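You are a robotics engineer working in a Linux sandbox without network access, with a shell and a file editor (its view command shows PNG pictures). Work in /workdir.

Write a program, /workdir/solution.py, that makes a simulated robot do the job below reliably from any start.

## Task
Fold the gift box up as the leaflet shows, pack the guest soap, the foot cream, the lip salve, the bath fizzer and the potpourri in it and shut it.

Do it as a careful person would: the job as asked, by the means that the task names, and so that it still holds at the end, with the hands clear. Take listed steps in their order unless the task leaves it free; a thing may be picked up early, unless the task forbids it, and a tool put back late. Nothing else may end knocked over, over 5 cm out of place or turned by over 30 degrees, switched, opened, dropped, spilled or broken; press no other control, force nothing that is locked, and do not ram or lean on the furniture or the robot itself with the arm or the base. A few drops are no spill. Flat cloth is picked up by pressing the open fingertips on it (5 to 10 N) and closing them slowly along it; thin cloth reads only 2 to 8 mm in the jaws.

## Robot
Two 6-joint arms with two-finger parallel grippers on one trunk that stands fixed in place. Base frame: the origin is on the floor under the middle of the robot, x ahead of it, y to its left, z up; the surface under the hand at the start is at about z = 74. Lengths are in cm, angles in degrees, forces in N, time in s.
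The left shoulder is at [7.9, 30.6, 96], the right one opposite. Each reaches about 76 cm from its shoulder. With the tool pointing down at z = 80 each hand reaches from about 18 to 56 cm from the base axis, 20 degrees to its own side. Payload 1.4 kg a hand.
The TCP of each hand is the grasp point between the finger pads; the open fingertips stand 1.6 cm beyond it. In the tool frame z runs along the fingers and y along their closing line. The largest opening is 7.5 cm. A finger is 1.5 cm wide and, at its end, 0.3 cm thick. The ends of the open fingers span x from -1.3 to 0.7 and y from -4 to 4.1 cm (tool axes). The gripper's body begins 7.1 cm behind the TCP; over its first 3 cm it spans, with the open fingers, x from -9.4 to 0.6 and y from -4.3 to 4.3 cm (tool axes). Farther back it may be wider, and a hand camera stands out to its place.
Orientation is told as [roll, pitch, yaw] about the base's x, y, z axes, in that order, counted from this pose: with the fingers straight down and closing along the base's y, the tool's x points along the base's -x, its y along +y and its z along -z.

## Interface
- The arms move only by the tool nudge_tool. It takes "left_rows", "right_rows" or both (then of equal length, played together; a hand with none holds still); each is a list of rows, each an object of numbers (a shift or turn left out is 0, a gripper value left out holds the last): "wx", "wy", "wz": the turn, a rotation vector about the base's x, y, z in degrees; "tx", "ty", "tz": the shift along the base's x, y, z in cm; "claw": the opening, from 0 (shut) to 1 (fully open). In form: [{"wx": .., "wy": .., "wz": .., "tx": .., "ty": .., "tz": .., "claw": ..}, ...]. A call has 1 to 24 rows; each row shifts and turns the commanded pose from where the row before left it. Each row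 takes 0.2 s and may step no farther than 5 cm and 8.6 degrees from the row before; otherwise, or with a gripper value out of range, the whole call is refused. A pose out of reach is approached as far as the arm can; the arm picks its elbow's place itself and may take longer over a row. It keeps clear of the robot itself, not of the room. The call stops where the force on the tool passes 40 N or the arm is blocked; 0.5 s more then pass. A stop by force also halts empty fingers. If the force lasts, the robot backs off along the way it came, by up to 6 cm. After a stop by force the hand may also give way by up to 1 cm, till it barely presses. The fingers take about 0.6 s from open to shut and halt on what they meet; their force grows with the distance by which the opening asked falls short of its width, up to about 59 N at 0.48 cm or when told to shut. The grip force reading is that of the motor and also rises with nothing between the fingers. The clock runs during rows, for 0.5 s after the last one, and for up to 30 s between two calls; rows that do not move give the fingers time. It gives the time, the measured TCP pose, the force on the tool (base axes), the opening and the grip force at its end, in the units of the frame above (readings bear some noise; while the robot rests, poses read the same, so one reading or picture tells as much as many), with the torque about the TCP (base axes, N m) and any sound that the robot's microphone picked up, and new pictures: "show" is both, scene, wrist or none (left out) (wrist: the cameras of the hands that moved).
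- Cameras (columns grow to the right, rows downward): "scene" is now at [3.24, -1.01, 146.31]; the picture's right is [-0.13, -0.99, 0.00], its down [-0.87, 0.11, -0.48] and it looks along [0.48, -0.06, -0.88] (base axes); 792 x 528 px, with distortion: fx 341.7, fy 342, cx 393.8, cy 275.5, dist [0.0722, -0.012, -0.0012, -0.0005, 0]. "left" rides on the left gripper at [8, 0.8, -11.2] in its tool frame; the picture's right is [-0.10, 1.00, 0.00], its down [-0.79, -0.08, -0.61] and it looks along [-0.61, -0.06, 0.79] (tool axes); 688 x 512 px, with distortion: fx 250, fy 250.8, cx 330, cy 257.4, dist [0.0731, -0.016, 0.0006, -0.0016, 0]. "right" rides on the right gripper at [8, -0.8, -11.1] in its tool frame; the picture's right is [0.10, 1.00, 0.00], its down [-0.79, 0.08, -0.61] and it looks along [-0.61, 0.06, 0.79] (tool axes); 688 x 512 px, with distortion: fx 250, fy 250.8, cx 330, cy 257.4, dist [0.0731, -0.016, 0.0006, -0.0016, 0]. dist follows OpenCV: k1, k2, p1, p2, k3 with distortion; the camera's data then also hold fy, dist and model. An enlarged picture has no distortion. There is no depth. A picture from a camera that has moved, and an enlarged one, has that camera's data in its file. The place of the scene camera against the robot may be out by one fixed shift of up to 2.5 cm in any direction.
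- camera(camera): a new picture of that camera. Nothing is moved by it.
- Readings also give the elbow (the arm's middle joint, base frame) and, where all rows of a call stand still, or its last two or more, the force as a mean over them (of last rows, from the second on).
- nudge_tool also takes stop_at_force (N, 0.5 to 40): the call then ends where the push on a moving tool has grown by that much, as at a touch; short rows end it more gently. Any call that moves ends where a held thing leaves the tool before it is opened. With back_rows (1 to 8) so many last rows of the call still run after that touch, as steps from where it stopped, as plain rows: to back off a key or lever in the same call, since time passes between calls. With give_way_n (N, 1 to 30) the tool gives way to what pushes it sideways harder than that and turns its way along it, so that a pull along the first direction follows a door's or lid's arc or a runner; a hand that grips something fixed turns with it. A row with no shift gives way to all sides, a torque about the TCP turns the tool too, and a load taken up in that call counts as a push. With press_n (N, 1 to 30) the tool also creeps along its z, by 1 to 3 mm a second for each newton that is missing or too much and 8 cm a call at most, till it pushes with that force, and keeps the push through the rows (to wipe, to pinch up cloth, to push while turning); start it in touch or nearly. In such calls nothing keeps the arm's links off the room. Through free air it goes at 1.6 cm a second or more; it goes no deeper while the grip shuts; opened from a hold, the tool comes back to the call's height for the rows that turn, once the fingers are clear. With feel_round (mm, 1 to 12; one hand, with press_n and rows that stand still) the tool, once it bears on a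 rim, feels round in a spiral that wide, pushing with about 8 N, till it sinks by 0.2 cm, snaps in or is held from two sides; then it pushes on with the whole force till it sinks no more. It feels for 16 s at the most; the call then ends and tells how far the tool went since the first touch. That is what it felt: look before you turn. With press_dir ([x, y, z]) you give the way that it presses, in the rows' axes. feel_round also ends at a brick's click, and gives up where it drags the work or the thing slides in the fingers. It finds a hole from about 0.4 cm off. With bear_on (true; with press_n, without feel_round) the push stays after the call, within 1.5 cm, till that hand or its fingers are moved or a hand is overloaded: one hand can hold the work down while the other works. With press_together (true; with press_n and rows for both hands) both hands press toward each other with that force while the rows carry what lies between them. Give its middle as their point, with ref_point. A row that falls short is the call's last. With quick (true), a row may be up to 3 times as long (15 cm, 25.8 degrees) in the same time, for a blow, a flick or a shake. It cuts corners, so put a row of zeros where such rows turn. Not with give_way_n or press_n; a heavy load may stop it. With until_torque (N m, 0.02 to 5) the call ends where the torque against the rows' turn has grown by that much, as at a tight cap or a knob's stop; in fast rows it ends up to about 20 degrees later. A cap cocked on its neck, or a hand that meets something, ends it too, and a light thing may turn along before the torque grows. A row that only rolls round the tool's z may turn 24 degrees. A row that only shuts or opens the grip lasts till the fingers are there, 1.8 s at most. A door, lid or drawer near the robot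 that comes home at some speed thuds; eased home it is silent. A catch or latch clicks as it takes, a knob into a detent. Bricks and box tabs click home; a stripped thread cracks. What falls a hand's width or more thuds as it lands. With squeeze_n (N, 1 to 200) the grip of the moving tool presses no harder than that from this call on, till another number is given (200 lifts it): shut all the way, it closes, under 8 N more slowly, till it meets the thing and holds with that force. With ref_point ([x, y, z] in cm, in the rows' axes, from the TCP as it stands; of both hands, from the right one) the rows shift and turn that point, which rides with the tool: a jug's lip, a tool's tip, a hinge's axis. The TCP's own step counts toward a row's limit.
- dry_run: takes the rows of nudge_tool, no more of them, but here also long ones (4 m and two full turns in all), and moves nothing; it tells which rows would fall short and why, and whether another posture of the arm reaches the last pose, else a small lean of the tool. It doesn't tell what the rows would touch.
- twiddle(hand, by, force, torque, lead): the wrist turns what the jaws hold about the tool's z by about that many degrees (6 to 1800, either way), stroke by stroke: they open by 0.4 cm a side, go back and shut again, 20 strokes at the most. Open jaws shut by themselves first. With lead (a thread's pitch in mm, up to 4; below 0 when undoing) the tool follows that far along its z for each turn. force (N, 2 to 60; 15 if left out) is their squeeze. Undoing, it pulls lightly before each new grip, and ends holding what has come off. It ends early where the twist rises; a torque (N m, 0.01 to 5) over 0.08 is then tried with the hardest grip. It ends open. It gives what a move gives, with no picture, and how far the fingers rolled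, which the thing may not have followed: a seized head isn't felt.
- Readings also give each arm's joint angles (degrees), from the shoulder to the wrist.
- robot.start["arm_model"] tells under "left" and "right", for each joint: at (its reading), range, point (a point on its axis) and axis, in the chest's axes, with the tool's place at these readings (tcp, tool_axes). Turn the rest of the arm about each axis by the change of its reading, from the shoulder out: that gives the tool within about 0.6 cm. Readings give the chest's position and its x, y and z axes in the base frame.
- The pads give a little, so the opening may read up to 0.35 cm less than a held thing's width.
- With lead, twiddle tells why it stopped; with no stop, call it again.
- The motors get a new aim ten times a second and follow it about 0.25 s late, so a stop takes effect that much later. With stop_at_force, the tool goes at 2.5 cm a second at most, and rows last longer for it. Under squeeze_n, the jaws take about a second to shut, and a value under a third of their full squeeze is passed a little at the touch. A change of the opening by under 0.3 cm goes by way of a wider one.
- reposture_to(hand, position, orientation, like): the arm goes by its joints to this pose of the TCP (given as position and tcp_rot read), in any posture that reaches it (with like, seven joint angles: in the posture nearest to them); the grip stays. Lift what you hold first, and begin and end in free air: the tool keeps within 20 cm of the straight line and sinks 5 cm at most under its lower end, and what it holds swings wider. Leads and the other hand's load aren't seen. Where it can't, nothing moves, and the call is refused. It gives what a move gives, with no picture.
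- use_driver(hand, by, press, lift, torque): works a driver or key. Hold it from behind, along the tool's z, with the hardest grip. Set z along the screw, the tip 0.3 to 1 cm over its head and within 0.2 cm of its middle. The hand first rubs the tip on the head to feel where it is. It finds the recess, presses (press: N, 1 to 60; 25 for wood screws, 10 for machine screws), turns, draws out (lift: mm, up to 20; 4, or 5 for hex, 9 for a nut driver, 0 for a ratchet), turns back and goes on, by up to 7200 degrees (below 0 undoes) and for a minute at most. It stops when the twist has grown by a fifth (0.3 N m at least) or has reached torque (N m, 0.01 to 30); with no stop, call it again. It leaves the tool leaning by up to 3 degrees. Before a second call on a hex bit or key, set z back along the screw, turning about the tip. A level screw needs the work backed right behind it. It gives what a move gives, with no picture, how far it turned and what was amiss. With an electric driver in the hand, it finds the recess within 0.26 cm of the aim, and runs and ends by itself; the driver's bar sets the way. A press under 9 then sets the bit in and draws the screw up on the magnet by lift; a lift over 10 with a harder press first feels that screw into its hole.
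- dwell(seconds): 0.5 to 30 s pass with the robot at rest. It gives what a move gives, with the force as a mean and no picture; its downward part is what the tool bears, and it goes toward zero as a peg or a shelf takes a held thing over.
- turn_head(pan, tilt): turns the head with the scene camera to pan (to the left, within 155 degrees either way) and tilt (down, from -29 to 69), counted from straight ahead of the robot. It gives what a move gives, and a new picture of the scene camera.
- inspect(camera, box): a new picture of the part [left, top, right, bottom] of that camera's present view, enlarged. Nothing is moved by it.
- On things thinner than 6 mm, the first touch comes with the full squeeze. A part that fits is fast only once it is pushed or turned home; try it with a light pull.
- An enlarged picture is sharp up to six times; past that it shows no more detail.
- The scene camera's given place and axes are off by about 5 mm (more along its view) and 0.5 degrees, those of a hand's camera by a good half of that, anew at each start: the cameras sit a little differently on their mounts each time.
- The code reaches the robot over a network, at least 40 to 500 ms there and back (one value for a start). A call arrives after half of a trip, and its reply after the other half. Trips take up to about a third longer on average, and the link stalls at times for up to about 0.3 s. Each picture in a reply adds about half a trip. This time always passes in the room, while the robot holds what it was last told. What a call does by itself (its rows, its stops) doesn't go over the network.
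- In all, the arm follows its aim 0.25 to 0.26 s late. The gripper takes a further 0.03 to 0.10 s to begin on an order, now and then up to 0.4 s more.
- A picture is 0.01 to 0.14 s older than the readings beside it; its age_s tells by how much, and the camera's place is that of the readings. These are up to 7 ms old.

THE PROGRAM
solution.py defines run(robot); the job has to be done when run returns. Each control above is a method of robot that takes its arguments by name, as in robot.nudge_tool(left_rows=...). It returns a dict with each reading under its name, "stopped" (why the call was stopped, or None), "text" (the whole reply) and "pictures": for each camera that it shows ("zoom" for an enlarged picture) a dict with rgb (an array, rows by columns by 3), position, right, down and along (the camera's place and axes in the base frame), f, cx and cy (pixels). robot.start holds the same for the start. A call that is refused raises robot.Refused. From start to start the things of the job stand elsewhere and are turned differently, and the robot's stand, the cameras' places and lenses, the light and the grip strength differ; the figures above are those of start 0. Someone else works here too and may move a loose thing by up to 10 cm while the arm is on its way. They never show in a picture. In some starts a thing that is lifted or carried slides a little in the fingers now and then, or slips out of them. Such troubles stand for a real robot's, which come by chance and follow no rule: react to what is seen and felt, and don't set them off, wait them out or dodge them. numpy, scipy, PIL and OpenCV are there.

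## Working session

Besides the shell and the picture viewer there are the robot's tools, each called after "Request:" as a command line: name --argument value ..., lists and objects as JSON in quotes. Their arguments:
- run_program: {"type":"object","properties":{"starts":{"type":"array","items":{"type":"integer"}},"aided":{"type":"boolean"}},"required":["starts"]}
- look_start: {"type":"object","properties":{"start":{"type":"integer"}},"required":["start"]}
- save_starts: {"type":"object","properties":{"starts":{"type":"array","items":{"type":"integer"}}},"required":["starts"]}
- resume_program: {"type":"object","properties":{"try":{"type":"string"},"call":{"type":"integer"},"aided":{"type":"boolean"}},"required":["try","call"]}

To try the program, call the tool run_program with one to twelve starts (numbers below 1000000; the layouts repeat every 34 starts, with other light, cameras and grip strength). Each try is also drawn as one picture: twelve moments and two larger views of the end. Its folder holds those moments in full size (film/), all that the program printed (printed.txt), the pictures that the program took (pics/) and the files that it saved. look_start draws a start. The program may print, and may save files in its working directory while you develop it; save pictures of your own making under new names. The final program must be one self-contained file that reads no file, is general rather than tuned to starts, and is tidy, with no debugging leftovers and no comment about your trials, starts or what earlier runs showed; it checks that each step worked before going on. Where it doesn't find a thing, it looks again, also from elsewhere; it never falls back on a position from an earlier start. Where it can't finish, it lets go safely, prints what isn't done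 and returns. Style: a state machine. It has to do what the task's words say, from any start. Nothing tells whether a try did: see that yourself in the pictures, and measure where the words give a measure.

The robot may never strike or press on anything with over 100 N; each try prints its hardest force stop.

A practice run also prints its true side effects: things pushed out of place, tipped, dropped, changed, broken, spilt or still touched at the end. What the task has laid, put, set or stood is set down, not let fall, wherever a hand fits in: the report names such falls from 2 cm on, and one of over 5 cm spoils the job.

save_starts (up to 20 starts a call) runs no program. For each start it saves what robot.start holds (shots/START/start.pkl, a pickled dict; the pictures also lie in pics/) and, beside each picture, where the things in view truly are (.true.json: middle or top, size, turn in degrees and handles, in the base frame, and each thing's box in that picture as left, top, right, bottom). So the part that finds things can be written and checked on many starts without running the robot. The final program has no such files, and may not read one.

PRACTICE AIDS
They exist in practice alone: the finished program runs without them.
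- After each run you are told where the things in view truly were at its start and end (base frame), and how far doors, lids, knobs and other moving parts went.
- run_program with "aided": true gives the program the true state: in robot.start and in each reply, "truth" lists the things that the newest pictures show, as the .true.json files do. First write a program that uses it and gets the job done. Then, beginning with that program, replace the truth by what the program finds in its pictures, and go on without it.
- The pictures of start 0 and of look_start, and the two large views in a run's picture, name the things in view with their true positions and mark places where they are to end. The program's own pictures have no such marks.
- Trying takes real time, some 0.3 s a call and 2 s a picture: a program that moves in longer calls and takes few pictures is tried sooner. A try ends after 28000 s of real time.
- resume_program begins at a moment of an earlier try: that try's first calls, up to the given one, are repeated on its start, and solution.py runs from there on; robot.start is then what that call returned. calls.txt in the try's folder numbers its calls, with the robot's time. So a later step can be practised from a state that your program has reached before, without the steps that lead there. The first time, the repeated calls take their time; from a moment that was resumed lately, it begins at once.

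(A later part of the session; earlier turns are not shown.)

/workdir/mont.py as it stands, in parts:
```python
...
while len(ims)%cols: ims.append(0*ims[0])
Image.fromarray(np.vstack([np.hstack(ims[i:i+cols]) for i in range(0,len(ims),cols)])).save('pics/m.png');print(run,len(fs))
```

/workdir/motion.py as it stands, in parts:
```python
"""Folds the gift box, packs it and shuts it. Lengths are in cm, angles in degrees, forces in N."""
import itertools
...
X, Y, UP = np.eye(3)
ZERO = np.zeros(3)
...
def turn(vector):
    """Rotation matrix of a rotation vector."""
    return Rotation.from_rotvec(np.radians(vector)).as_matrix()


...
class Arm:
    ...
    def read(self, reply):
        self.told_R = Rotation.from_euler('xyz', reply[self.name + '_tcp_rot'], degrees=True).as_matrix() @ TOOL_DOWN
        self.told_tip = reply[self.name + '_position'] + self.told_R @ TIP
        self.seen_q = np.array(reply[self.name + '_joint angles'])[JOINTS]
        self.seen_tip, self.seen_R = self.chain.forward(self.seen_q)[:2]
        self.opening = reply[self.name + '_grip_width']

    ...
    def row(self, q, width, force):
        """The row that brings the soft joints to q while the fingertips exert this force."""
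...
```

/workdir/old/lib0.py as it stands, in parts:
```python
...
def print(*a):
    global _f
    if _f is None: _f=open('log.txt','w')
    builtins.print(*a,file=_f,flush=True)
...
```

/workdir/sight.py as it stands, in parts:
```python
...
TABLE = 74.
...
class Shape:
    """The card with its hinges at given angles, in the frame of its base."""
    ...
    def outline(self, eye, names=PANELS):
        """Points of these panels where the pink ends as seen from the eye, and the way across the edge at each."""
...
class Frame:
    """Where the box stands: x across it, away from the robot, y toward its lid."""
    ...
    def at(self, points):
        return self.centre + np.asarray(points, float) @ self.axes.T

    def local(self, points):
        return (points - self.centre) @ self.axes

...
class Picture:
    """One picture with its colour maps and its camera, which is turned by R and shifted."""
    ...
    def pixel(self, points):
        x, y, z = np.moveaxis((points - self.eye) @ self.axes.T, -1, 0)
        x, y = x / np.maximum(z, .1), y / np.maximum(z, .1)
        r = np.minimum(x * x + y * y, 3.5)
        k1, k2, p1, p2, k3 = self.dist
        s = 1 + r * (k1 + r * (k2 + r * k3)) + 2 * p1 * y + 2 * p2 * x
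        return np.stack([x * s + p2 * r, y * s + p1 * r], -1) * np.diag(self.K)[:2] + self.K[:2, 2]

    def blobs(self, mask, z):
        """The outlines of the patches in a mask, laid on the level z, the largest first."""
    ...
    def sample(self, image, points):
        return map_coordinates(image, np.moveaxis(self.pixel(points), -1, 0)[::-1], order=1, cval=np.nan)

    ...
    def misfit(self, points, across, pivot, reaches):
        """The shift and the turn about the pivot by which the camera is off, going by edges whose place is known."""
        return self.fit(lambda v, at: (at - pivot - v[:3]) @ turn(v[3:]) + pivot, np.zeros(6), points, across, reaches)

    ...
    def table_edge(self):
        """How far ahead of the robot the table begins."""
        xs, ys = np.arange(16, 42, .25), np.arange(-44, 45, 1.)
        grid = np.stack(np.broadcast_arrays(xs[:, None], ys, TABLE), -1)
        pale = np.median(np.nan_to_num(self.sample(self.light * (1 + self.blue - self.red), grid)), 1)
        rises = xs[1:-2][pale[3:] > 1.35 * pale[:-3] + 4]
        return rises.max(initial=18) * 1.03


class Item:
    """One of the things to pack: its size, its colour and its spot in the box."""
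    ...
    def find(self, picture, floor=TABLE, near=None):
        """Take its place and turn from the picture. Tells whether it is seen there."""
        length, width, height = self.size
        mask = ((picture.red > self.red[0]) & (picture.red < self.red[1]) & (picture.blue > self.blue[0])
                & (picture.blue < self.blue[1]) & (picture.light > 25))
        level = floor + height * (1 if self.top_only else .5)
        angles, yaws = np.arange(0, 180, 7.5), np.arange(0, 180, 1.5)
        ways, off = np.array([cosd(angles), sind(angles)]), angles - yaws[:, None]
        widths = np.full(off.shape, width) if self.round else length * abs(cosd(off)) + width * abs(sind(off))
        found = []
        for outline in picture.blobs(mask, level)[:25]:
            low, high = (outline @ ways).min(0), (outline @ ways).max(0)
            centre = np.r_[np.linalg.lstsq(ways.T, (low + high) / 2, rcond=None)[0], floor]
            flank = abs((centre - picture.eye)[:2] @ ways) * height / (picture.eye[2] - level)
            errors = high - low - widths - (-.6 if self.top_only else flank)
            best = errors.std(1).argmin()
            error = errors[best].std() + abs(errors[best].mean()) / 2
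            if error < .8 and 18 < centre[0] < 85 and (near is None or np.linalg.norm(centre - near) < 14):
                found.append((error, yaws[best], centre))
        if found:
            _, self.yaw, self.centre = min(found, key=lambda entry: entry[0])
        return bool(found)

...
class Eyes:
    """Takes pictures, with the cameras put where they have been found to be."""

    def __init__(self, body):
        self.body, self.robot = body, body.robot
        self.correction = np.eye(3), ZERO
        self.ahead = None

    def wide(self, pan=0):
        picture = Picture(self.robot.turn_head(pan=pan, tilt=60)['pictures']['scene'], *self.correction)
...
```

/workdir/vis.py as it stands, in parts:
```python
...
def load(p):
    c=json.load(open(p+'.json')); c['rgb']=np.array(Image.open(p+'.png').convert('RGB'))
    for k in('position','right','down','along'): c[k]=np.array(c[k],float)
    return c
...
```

```bash
cd /workdir; cat > t.py <<'E'
import pickle,time
from sight import *
np.set_printoptions(suppress=True,precision=2,linewidth=200)
names={'potpourri':(5,4.5,2),'bath fizzer':(4.8,4.8,2),'lip salve':(4.2,4.2,1.7),'guest soap':(5.8,4,2),'foot cream':(7.8,3,2)}
rows=[]
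for n in range(10):
    o=pickle.load(open(f'runs/047_start{n}/out.pkl','rb'));T={t['name']:t for t in o['scene']['truth']}
    b=T['gift box'];yaw=b['yaw'];hand=1
    if abs(yaw)>90: yaw+=180;hand=-1
    f=Frame(*b['centre'][:2],yaw,hand);p=Picture(o['zoom'],np.eye(3),ZERO)
    P,A=Shape({}).outline(f.local(p.eye));v,q=p.misfit(f.at(P),A@f.axes.T,f.centre,(2,1,.5,.3))
    R=turn(v[3:]);d=o['scene']['pictures']['scene'];p=Picture(d,R,f.centre+v[:3]-R@f.centre)
    s=f'{n} ';row=[]
    for k,size in names.items():
        t=T[k];g=np.array([(x,y,0) for x in np.linspace(-.33,.33,12) for y in np.linspace(-.33,.33,12)])*size@turn(UP*t['yaw']).T+[*t['centre'][:2],74+size[2]]
        s+=f' {k[:4]} r{np.percentile(p.sample(p.red,g),[10,90])} b{np.percentile(p.sample(p.blue,g),[10,90])}'
        u,v_=p.pixel(np.array(t['centre'])).astype(int);row.append(cv2.resize(d['rgb'][v_-24:v_+24,u-24:u+24],(120,120),interpolation=cv2.INTER_CUBIC))
    g=f.at([(x,y,0) for x in range(-8,8) for y in range(-8,8)]);s+=f' card {np.median(p.sample(p.red,g)):.2f} {np.median(p.sample(p.blue,g)):.2f}'
    g=np.array([(x,y,74) for x in range(36,60) for y in list(range(-55,-30))+list(range(40,50))]);s+=f' tab {np.median(p.sample(p.red,g)):.2f} {np.median(p.sample(p.blue,g)):.2f}'
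    print(' '.join(s.split()).replace('0.','.'));rows.append(np.vstack(row))
cv2.imwrite('pics/m.png',np.hstack(rows)[...,::-1])
E
python3 t.py
```

```text
0 potp r[.05 .1 ] b[.15 .22] bath r[-.2 -.15] b[.12 .15] lip r[.2 .37] b[-.04 -.01] gues r[-.18 -.17] b[-.19 -.18] foot r[.05 .06] b[-.43 -.38] card .14 .02 tab .01 -.07
1 potp r[.12 .14] b[.13 .17] bath r[-.17 -.12] b[.09 .12] lip r[.27 .42] b[-.08 -.05] gues r[-.13 -.12] b[-.22 -.2 ] foot r[.09 .11] b[-.46 -.4 ] card .17 -.01 tab .06 -.10
2 potp r[.09 .13] b[.14 .2 ] bath r[-.21 -.14] b[.11 .14] lip r[.23 .38] b[-.06 -.03] gues r[-.16 -.12] b[-.21 -.19] foot r[.06 .08] b[-.44 -.35] card .15 .01 tab .03 -.08
3 potp r[.09 .12] b[.14 .18] bath r[-.19 -.14] b[.09 .13] lip r[.18 .37] b[-.07 -.05] gues r[-.16 -.14] b[-.22 -.2 ] foot r[.07 .08] b[-.44 -.4 ] card .15 -.00 tab .03 -.08
4 potp r[.09 .12] b[.13 .18] bath r[-.21 -.16] b[.09 .12] lip r[.22 .42] b[-.08 -.05] gues r[-.16 -.14] b[-.23 -.21] foot r[.07 .08] b[-.46 -.41] card .16 -.01 tab .03 -.11
5 potp r[.09 .15] b[.1 .17] bath r[-.15 -.12] b[.06 .1 ] lip r[.22 .38] b[-.09 -.06] gues r[-.13 -.1 ] b[-.23 -.2 ] foot r[.05 .08] b[-.46 -.4 ] card .08 -.01 tab .05 -.11
6 potp r[.07 .12] b[.13 .2 ] bath r[-.18 -.14] b[.11 .13] lip r[.2 .46] b[-.07 -.03] gues r[-.16 -.14] b[-.2 -.18] foot r[.06 .08] b[-.43 -.38] card .15 .01 tab .03 -.08
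7 potp r[.11 .15] b[.12 .19] bath r[-.18 -.11] b[.09 .12] lip r[.19 .42] b[-.08 -.05] gues r[-.14 -.12] b[-.22 -.2 ] foot r[.09 .1 ] b[-.45 -.33] card .17 -.00 tab .06 -.10
8 potp r[.1 .15] b[.11 .2 ] bath r[-.16 -.1 ] b[.08 .12] lip r[.2 .38] b[-.07 -.05] gues r[-.13 -.12] b[-.22 -.2 ] foot r[.09 .1 ] b[-.46 -.38] card .18 -.01 tab .05 -.10
9 potp r[.11 .15] b[.12 .18] bath r[-.18 -.12] b[.09 .12] lip r[.32 .48] b[-.08 -.05] gues r[-.13 -.12] b[-.23 -.21] foot r[.09 .1 ] b[-.46 -.4 ] card .18 -.01 tab .06 -.10
```

View /workdir/pics/m.png

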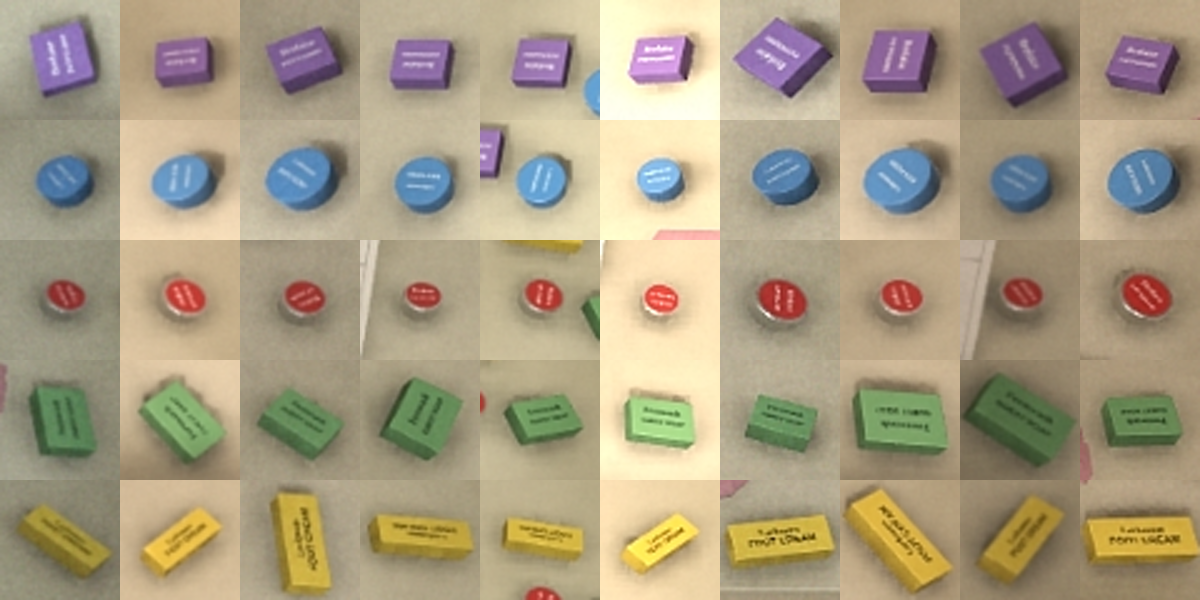

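```bash
cd /workdir; cat > t.py <<'E'
import pickle,time
from sight import *
np.set_printoptions(suppress=True,precision=1,linewidth=200)
ITEMS=[Item('potpourri',(5,4.5,2),(.04,.3),(.115,1),(0,0)),Item('guest soap',(5.8,4,2),(-1,-.07),(-1,-.08),(0,0)),Item('foot cream',(7.8,3,2),(-.03,.16),(-1,-.29),(0,0))]
for n in range(10):
    o=pickle.load(open(f'runs/047_start{n}/out.pkl','rb'));T={t['name']:t for t in o['scene']['truth']}
    print(n,[T[k]['size'] for k in ('potpourri','guest soap','foot cream','bath fizzer','lip salve')])
    b=T['gift box'];yaw=b['yaw'];hand=1
    if abs(yaw)>90: yaw+=180;hand=-1
    f=Frame(*b['centre'][:2],yaw,hand);p=Picture(o['zoom'],np.eye(3),ZERO)
    P,A=Shape({}).outline(f.local(p.eye));v,q=p.misfit(f.at(P),A@f.axes.T,f.centre,(2,1,.5,.3))
    R=turn(v[3:]);p=Picture(o['scene']['pictures']['scene'],R,f.centre+v[:3]-R@f.centre)
    for i in ITEMS:
        mask = ((p.red > i.red[0]) & (p.red < i.red[1]) & (p.blue > i.blue[0])& (p.blue < i.blue[1]) & (p.light > 25))
        for b in p.blobs(mask,75)[:25]:
            if np.linalg.norm(b.mean(0)-T[i.name]['centre'][:2])<3: r=cv2.minAreaRect(b);print('   ',i.name,np.array(r[0])-T[i.name]['centre'][:2],np.array(r[1]),end='')
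    print()
E
python3 t.py
```

```text
0 [[5.0, 4.5, 2.0], [5.8, 4.0, 2.0], [7.8, 3.0, 2.0], [4.8, 4.8, 2.0], [4.2, 4.2, 1.7]]
    potpourri [0.3 0.1] [5.4 4.5]    guest soap [0.2 0. ] [4.8 6.7]    foot cream [ 0.3 -0.1] [7.6 4.3]
1 [[5.0, 4.5, 2.0], [5.8, 4.0, 2.0], [7.8, 3.0, 2.0], [4.8, 4.8, 2.0], [4.2, 4.2, 1.7]]
    potpourri [ 0. -0.] [5.3 4.9]    guest soap [0.2 0.1] [5.6 4.4]    foot cream [0.2 0. ] [3.2 8.7]
2 [[5.0, 4.5, 2.0], [5.8, 4.0, 2.0], [7.8, 3.0, 2.0], [4.8, 4.8, 2.0], [4.2, 4.2, 1.7]]
    potpourri [ 0.3 -0.1] [5.6 4.8]    guest soap [-0.   0.2] [5.8 5.3]    foot cream [0.  0.2] [3.4 8.3]
3 [[5.0, 4.5, 2.0], [5.8, 4.0, 2.0], [7.8, 3.0, 2.0], [4.8, 4.8, 2.0], [4.2, 4.2, 1.7]]
    potpourri [-0.3 -0.1] [4.9 5.1]    guest soap [ 0.4 -0.1] [4.3 6.9]    foot cream [ 0.5 -0. ] [8.5 4. ]
4 [[5.0, 4.5, 2.0], [5.8, 4.0, 2.0], [7.8, 3.0, 2.0], [4.8, 4.8, 2.0], [4.2, 4.2, 1.7]]
    potpourri [-0.1  0. ] [4.9 4.4]    guest soap [ 0.5 -0.1] [4.5 6.7]    foot cream [ 0.4 -0. ] [8.1 4.2]
5 [[5.0, 4.5, 2.0], [5.8, 4.0, 2.0], [7.8, 3.0, 2.0], [4.8, 4.8, 2.0], [4.2, 4.2, 1.7]]
    potpourri [0.2 0. ] [4.6 5.4]    potpourri [1.6 2. ] [1.9 1.5]    guest soap [-0.1  0.4] [5.9 4.4]    foot cream [-0.1  0.3] [3.3 9.3]
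6 [[5.0, 4.5, 2.0], [5.8, 4.0, 2.0], [7.8, 3.0, 2.0], [4.8, 4.8, 2.0], [4.2, 4.2, 1.7]]
    potpourri [0.6 0. ] [5.9 4.6]    guest soap [-0.1 -0. ] [5.7 5.6]    foot cream [0.1 0.2] [3.5 8.1]
7 [[5.0, 4.5, 2.0], [5.8, 4.0, 2.0], [7.8, 3.0, 2.0], [4.8, 4.8, 2.0], [4.2, 4.2, 1.7]]
    potpourri [0.  0.3] [5.6 4.8]    guest soap [0.2 0.2] [6.  4.4]    foot cream [0.1 0.4] [7.9 4.1]
8 [[5.0, 4.5, 2.0], [5.8, 4.0, 2.0], [7.8, 3.0, 2.0], [4.8, 4.8, 2.0], [4.2, 4.2, 1.7]]
    potpourri [-0.2 -0.2] [5.6 4.3]    guest soap [0.3 0. ] [5.8 4.9]    foot cream [0.3 0.1] [3.  9.1]
9 [[5.0, 4.5, 2.0], [5.8, 4.0, 2.0], [7.8, 3.0, 2.0], [4.8, 4.8, 2.0], [4.2, 4.2, 1.7]]
    potpourri [-0.1  0.1] [5.3 5.1]    guest soap [0.4 0. ] [6.1 4.5]    foot cream [0.3 0.1] [3.4 8.4]
```

```bash
cd /workdir; python3 - <<'E'
s=open('sight.py').read()
s=s.replace("errors = high - low - widths - (-.6 if self.top_only else flank)","errors = high - low + .5 - widths - (0 if self.top_only else flank)")
open('sight.py','w').write(s)
E
cat > t.py <<'E'
import pickle,time
from sight import *
np.set_printoptions(suppress=True,precision=1,linewidth=200)
ITEMS=[Item('potpourri',(5,4.5,2),(.02,.3),(.08,1),(0,0)),Item('bath fizzer',(4.8,4.8,2),(-1,-.07),(.02,1),(0,0)),Item('lip salve',(4.2,4.2,1.7),(.27,1),(-.2,.1),(0,0),top_only=True),Item('guest soap',(5.8,4,2),(-1,-.06),(-1,-.08),(0,0)),Item('foot cream',(7.8,3,2),(-.03,.16),(-1,-.28),(0,0))]
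for n in range(10):
    o=pickle.load(open(f'runs/047_start{n}/out.pkl','rb'));T={t['name']:t for t in o['scene']['truth']}
    b=T['gift box'];yaw=b['yaw'];hand=1
    if abs(yaw)>90: yaw+=180;hand=-1
    f=Frame(*b['centre'][:2],yaw,hand);p=Picture(o['zoom'],np.eye(3),ZERO)
    P,A=Shape({}).outline(f.local(p.eye));v,q=p.misfit(f.at(P),A@f.axes.T,f.centre,(2,1,.5,.3))
    R=turn(v[3:]);p=Picture(o['scene']['pictures']['scene'],R,f.centre+v[:3]-R@f.centre)
    print(n,round(q,2),round(p.table_edge(),1),*[np.r_[(i.centre-T[i.name]['centre'])[:2],0 if i.round else (i.yaw-T[i.name]['yaw']+90)%180-90] if i.find(p) else None for i in ITEMS])
    if n==8: cv2.imwrite('pics/m.png',o['scene']['pictures']['scene']['rgb'][...,::-1])
    xs, ys = np.arange(16, 42, .5), np.arange(-44, 45, 1.)
    grid = np.stack(np.broadcast_arrays(xs[:, None], ys, TABLE), -1)
    print('   ',np.median(np.nan_to_num(p.sample(p.light * (1 + p.blue - p.red), grid)), 1).astype(int)[:40])
E
python3 t.py
```

```text
0 0.93 23.7 [ 0.3  0.1 -0.5] [ 0.1 -0.1  0. ] [ 0.2 -0.   0. ] [0.2 0.  1. ] [ 0.3 -0.2 -2. ]
    [ 46  46  45  45  45  43  59  61  59  59  57  58  58  68  85 109 113 116 118 122 126 130 134 136 139 141 142 145 143 141 142 141 137 137 138 137 136 135 135 136]
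1 0.87 19.6 [ 0.  -0.1 -2. ] [ 0.2 -0.1  0. ] [0.1 0.  0. ] [ 0.1  0.1 -0.5] [ 0.2  0.1 -3. ]
    [ 50  50  49  49  49  48  57  70  72  76  82  89  96 102 104 108 109 112 116 121 126 130 133 136 136 141 143 147 149 150 150 151 151 152 153 154 155 154 153 152]
2 0.92 23.4 [ 0.3 -0.1 -1. ] [0.3 0.  0. ] [-0.1  0.1  0. ] [-0.1  0.1 -4. ] [-0.   0.2  1. ]
    [ 43  43  43  43  43  42  56  62  62  60  61  63  63  73  92 109 113 117 119 122 126 130 134 136 139 142 143 143 142 142 141 139 140 138 139 138 137 137 137 136]
3 0.88 28.3 [-0.2 -0.1  1.5] [-0.1 -0.1  0. ] [0.3 0.2 0. ] [ 0.4 -0.1  2. ] [ 0.5 -0.   0. ]
    [ 51  51  51  51  50  49  58  67  64  64  63  59  57  57  56  57  60  59  59  60  58  61  81 122 148 160 162 162 160 159 156 156 154 154 154 152 151 152 153 153]
4 0.87 28.6 [ 0. -0.  0.] [ 0.1 -0.   0. ] [0.3 0.  0. ] [ 0.5 -0.1 -2. ] [ 0.4 -0.1 -0.5]
    [ 50  50  49  49  49  47  60  63  62  64  62  60  58  58  58  59  60  58  57  58  57  58  71 108 137 161 162 162 162 161 161 160 159 159 158 157 155 155 155 153]
5 0.95 19.3 [0.2 0.1 0.5] [0.4 0.2 0. ] [0.  0.3 0. ] [-0.1  0.4 -1. ] [-0.1  0.3 -2. ]
    [ 65  65  64  64  63  62  84  96  97 101 106 112 120 125 129 134 140 146 154 160 166 169 173 182 190 193 197 200 198 199 195 195 194 193 193 192 191 190 190 190]
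6 0.88 33.2 [ 0.5  0.1 -0.5] [ 0.6 -0.   0. ] [-0.3  0.4  0. ] [-0.  -0.   1.5] [ 0.   0.3 -2.5]
    [ 45  44  44  45  43  44  59  60  59  64  62  61  60  61  63  64  65  63  64  63  64  65  64  61  65  63  63  64  64  64  62  61  91 130 153 156 154 154 152 152]
7 0.87 19.6 [0.1 0.2 0.5] [0.1 0.2 0. ] [-0.1  0.4  0. ] [ 0.2  0.2 -0.5] [ 0.1  0.4 -1. ]
    [ 45  45  44  44  43  43  51  63  64  66  72  79  84  89  94  99 103 107 111 114 119 123 127 130 132 134 137 139 141 142 143 142 141 141 142 143 143 141 140 136]
8 0.92 18.5 [-0.1 -0.1 -0.5] [-0.1 -0.   0. ] [0.3 0.2 0. ] [0.3 0.1 1.5] [0.4 0.1 0. ]
    [ 36  35  35  35  35  34  44  44  44  45  45  46  50  61  73  81  84  88  91  94  97  99  97 100 105 105 107 108 109 109 110 110 111 110 109 108 107 107 104 104]
9 0.87 23.7 [-0.1  0.   0. ] [ 0.1 -0.   0. ] [0.2 0.1 0. ] [0.3 0.1 0.5] [ 0.3  0.1 -0.5]
    [ 43  42  41  41  41  39  57  58  57  58  57  58  59  66  87 106 109 113 116 119 122 125 127 128 129 127 127 126 126 123 124 125 126 127 130 129 123 122 121 123]
```

View /workdir/pics/m.png

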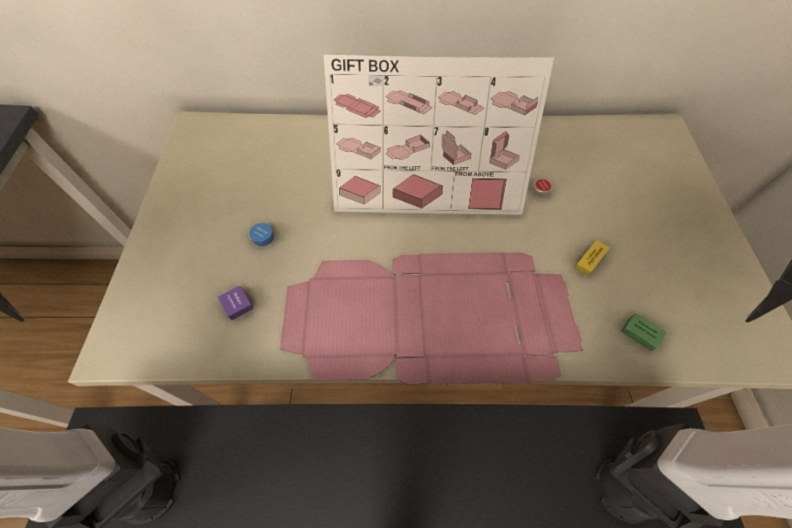

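```bash
cd /workdir; python3 - <<'E'
s=open('sight.py').read()
s=s.replace("""        rises = xs[1:-2][pale[3:] > 1.35 * pale[:-3] + 4]
        return rises.max(initial=18) * 1.03
""","""        return xs[5 + np.argmax(pale[8:] / (pale[:-8] + 5))]
""")
open('sight.py','w').write(s)
E
cat > tp.py <<'E'
import pickle,time
from sight import *
np.set_printoptions(suppress=True,precision=1,linewidth=200)
def pic(n):
    o=pickle.load(open(f'runs/047_start{n}/out.pkl','rb'));T={t['name']:t for t in o['scene']['truth']}
    b=T['gift box'];yaw=b['yaw'];hand=1
    if abs(yaw)>90: yaw+=180;hand=-1
    f=Frame(*b['centre'][:2],yaw,hand);p=Picture(o['zoom'],np.eye(3),ZERO)
    P,A=Shape({}).outline(f.local(p.eye));v,q=p.misfit(f.at(P),A@f.axes.T,f.centre,(2,1,.5,.3))
    R=turn(v[3:]);d=o['scene']['pictures']['scene'];return Picture(d,R,f.centre+v[:3]-R@f.centre),d['rgb'],T,f
E
cat > t.py <<'E'
from tp import *
ims=[]
for n in range(10):
    p,rgb,T,f=pic(n);print(n,p.table_edge(),end='; ')
    xs, ys = np.arange(95, 15, -.4), np.arange(75, -75, -.4)
    grid = np.stack(np.broadcast_arrays(xs[:, None], ys, TABLE), -1);uv=p.pixel(grid).astype('f4')
    im=cv2.remap(rgb,uv[...,0],uv[...,1],1);w=np.nan_to_num(p.sample(p.blue,grid));m=np.median(w[100:150,50:-50][w[100:150,50:-50]<-.05])
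    im2=np.repeat(np.clip((w-m)*2500+60,0,255).astype('u1')[...,None],3,2)
    for k in range(20,95,10): im[int((95-k)/.4),::4]=0
    for k in range(-70,75,10): im[::4,int((75-k)/.4)]=0
    ims.append(np.hstack([im,im2]))
cv2.imwrite('pics/m.png',np.vstack([np.hstack(ims[i:i+2]) for i in range(0,10,2)])[...,::-1])
E
python3 t.py
```

```text
0 23.0; 1 20.0; 2 23.5; 3 27.5; 4 27.75; 5 19.75; 6 32.5; 7 20.0; 8 22.75; 9 23.5; 
```

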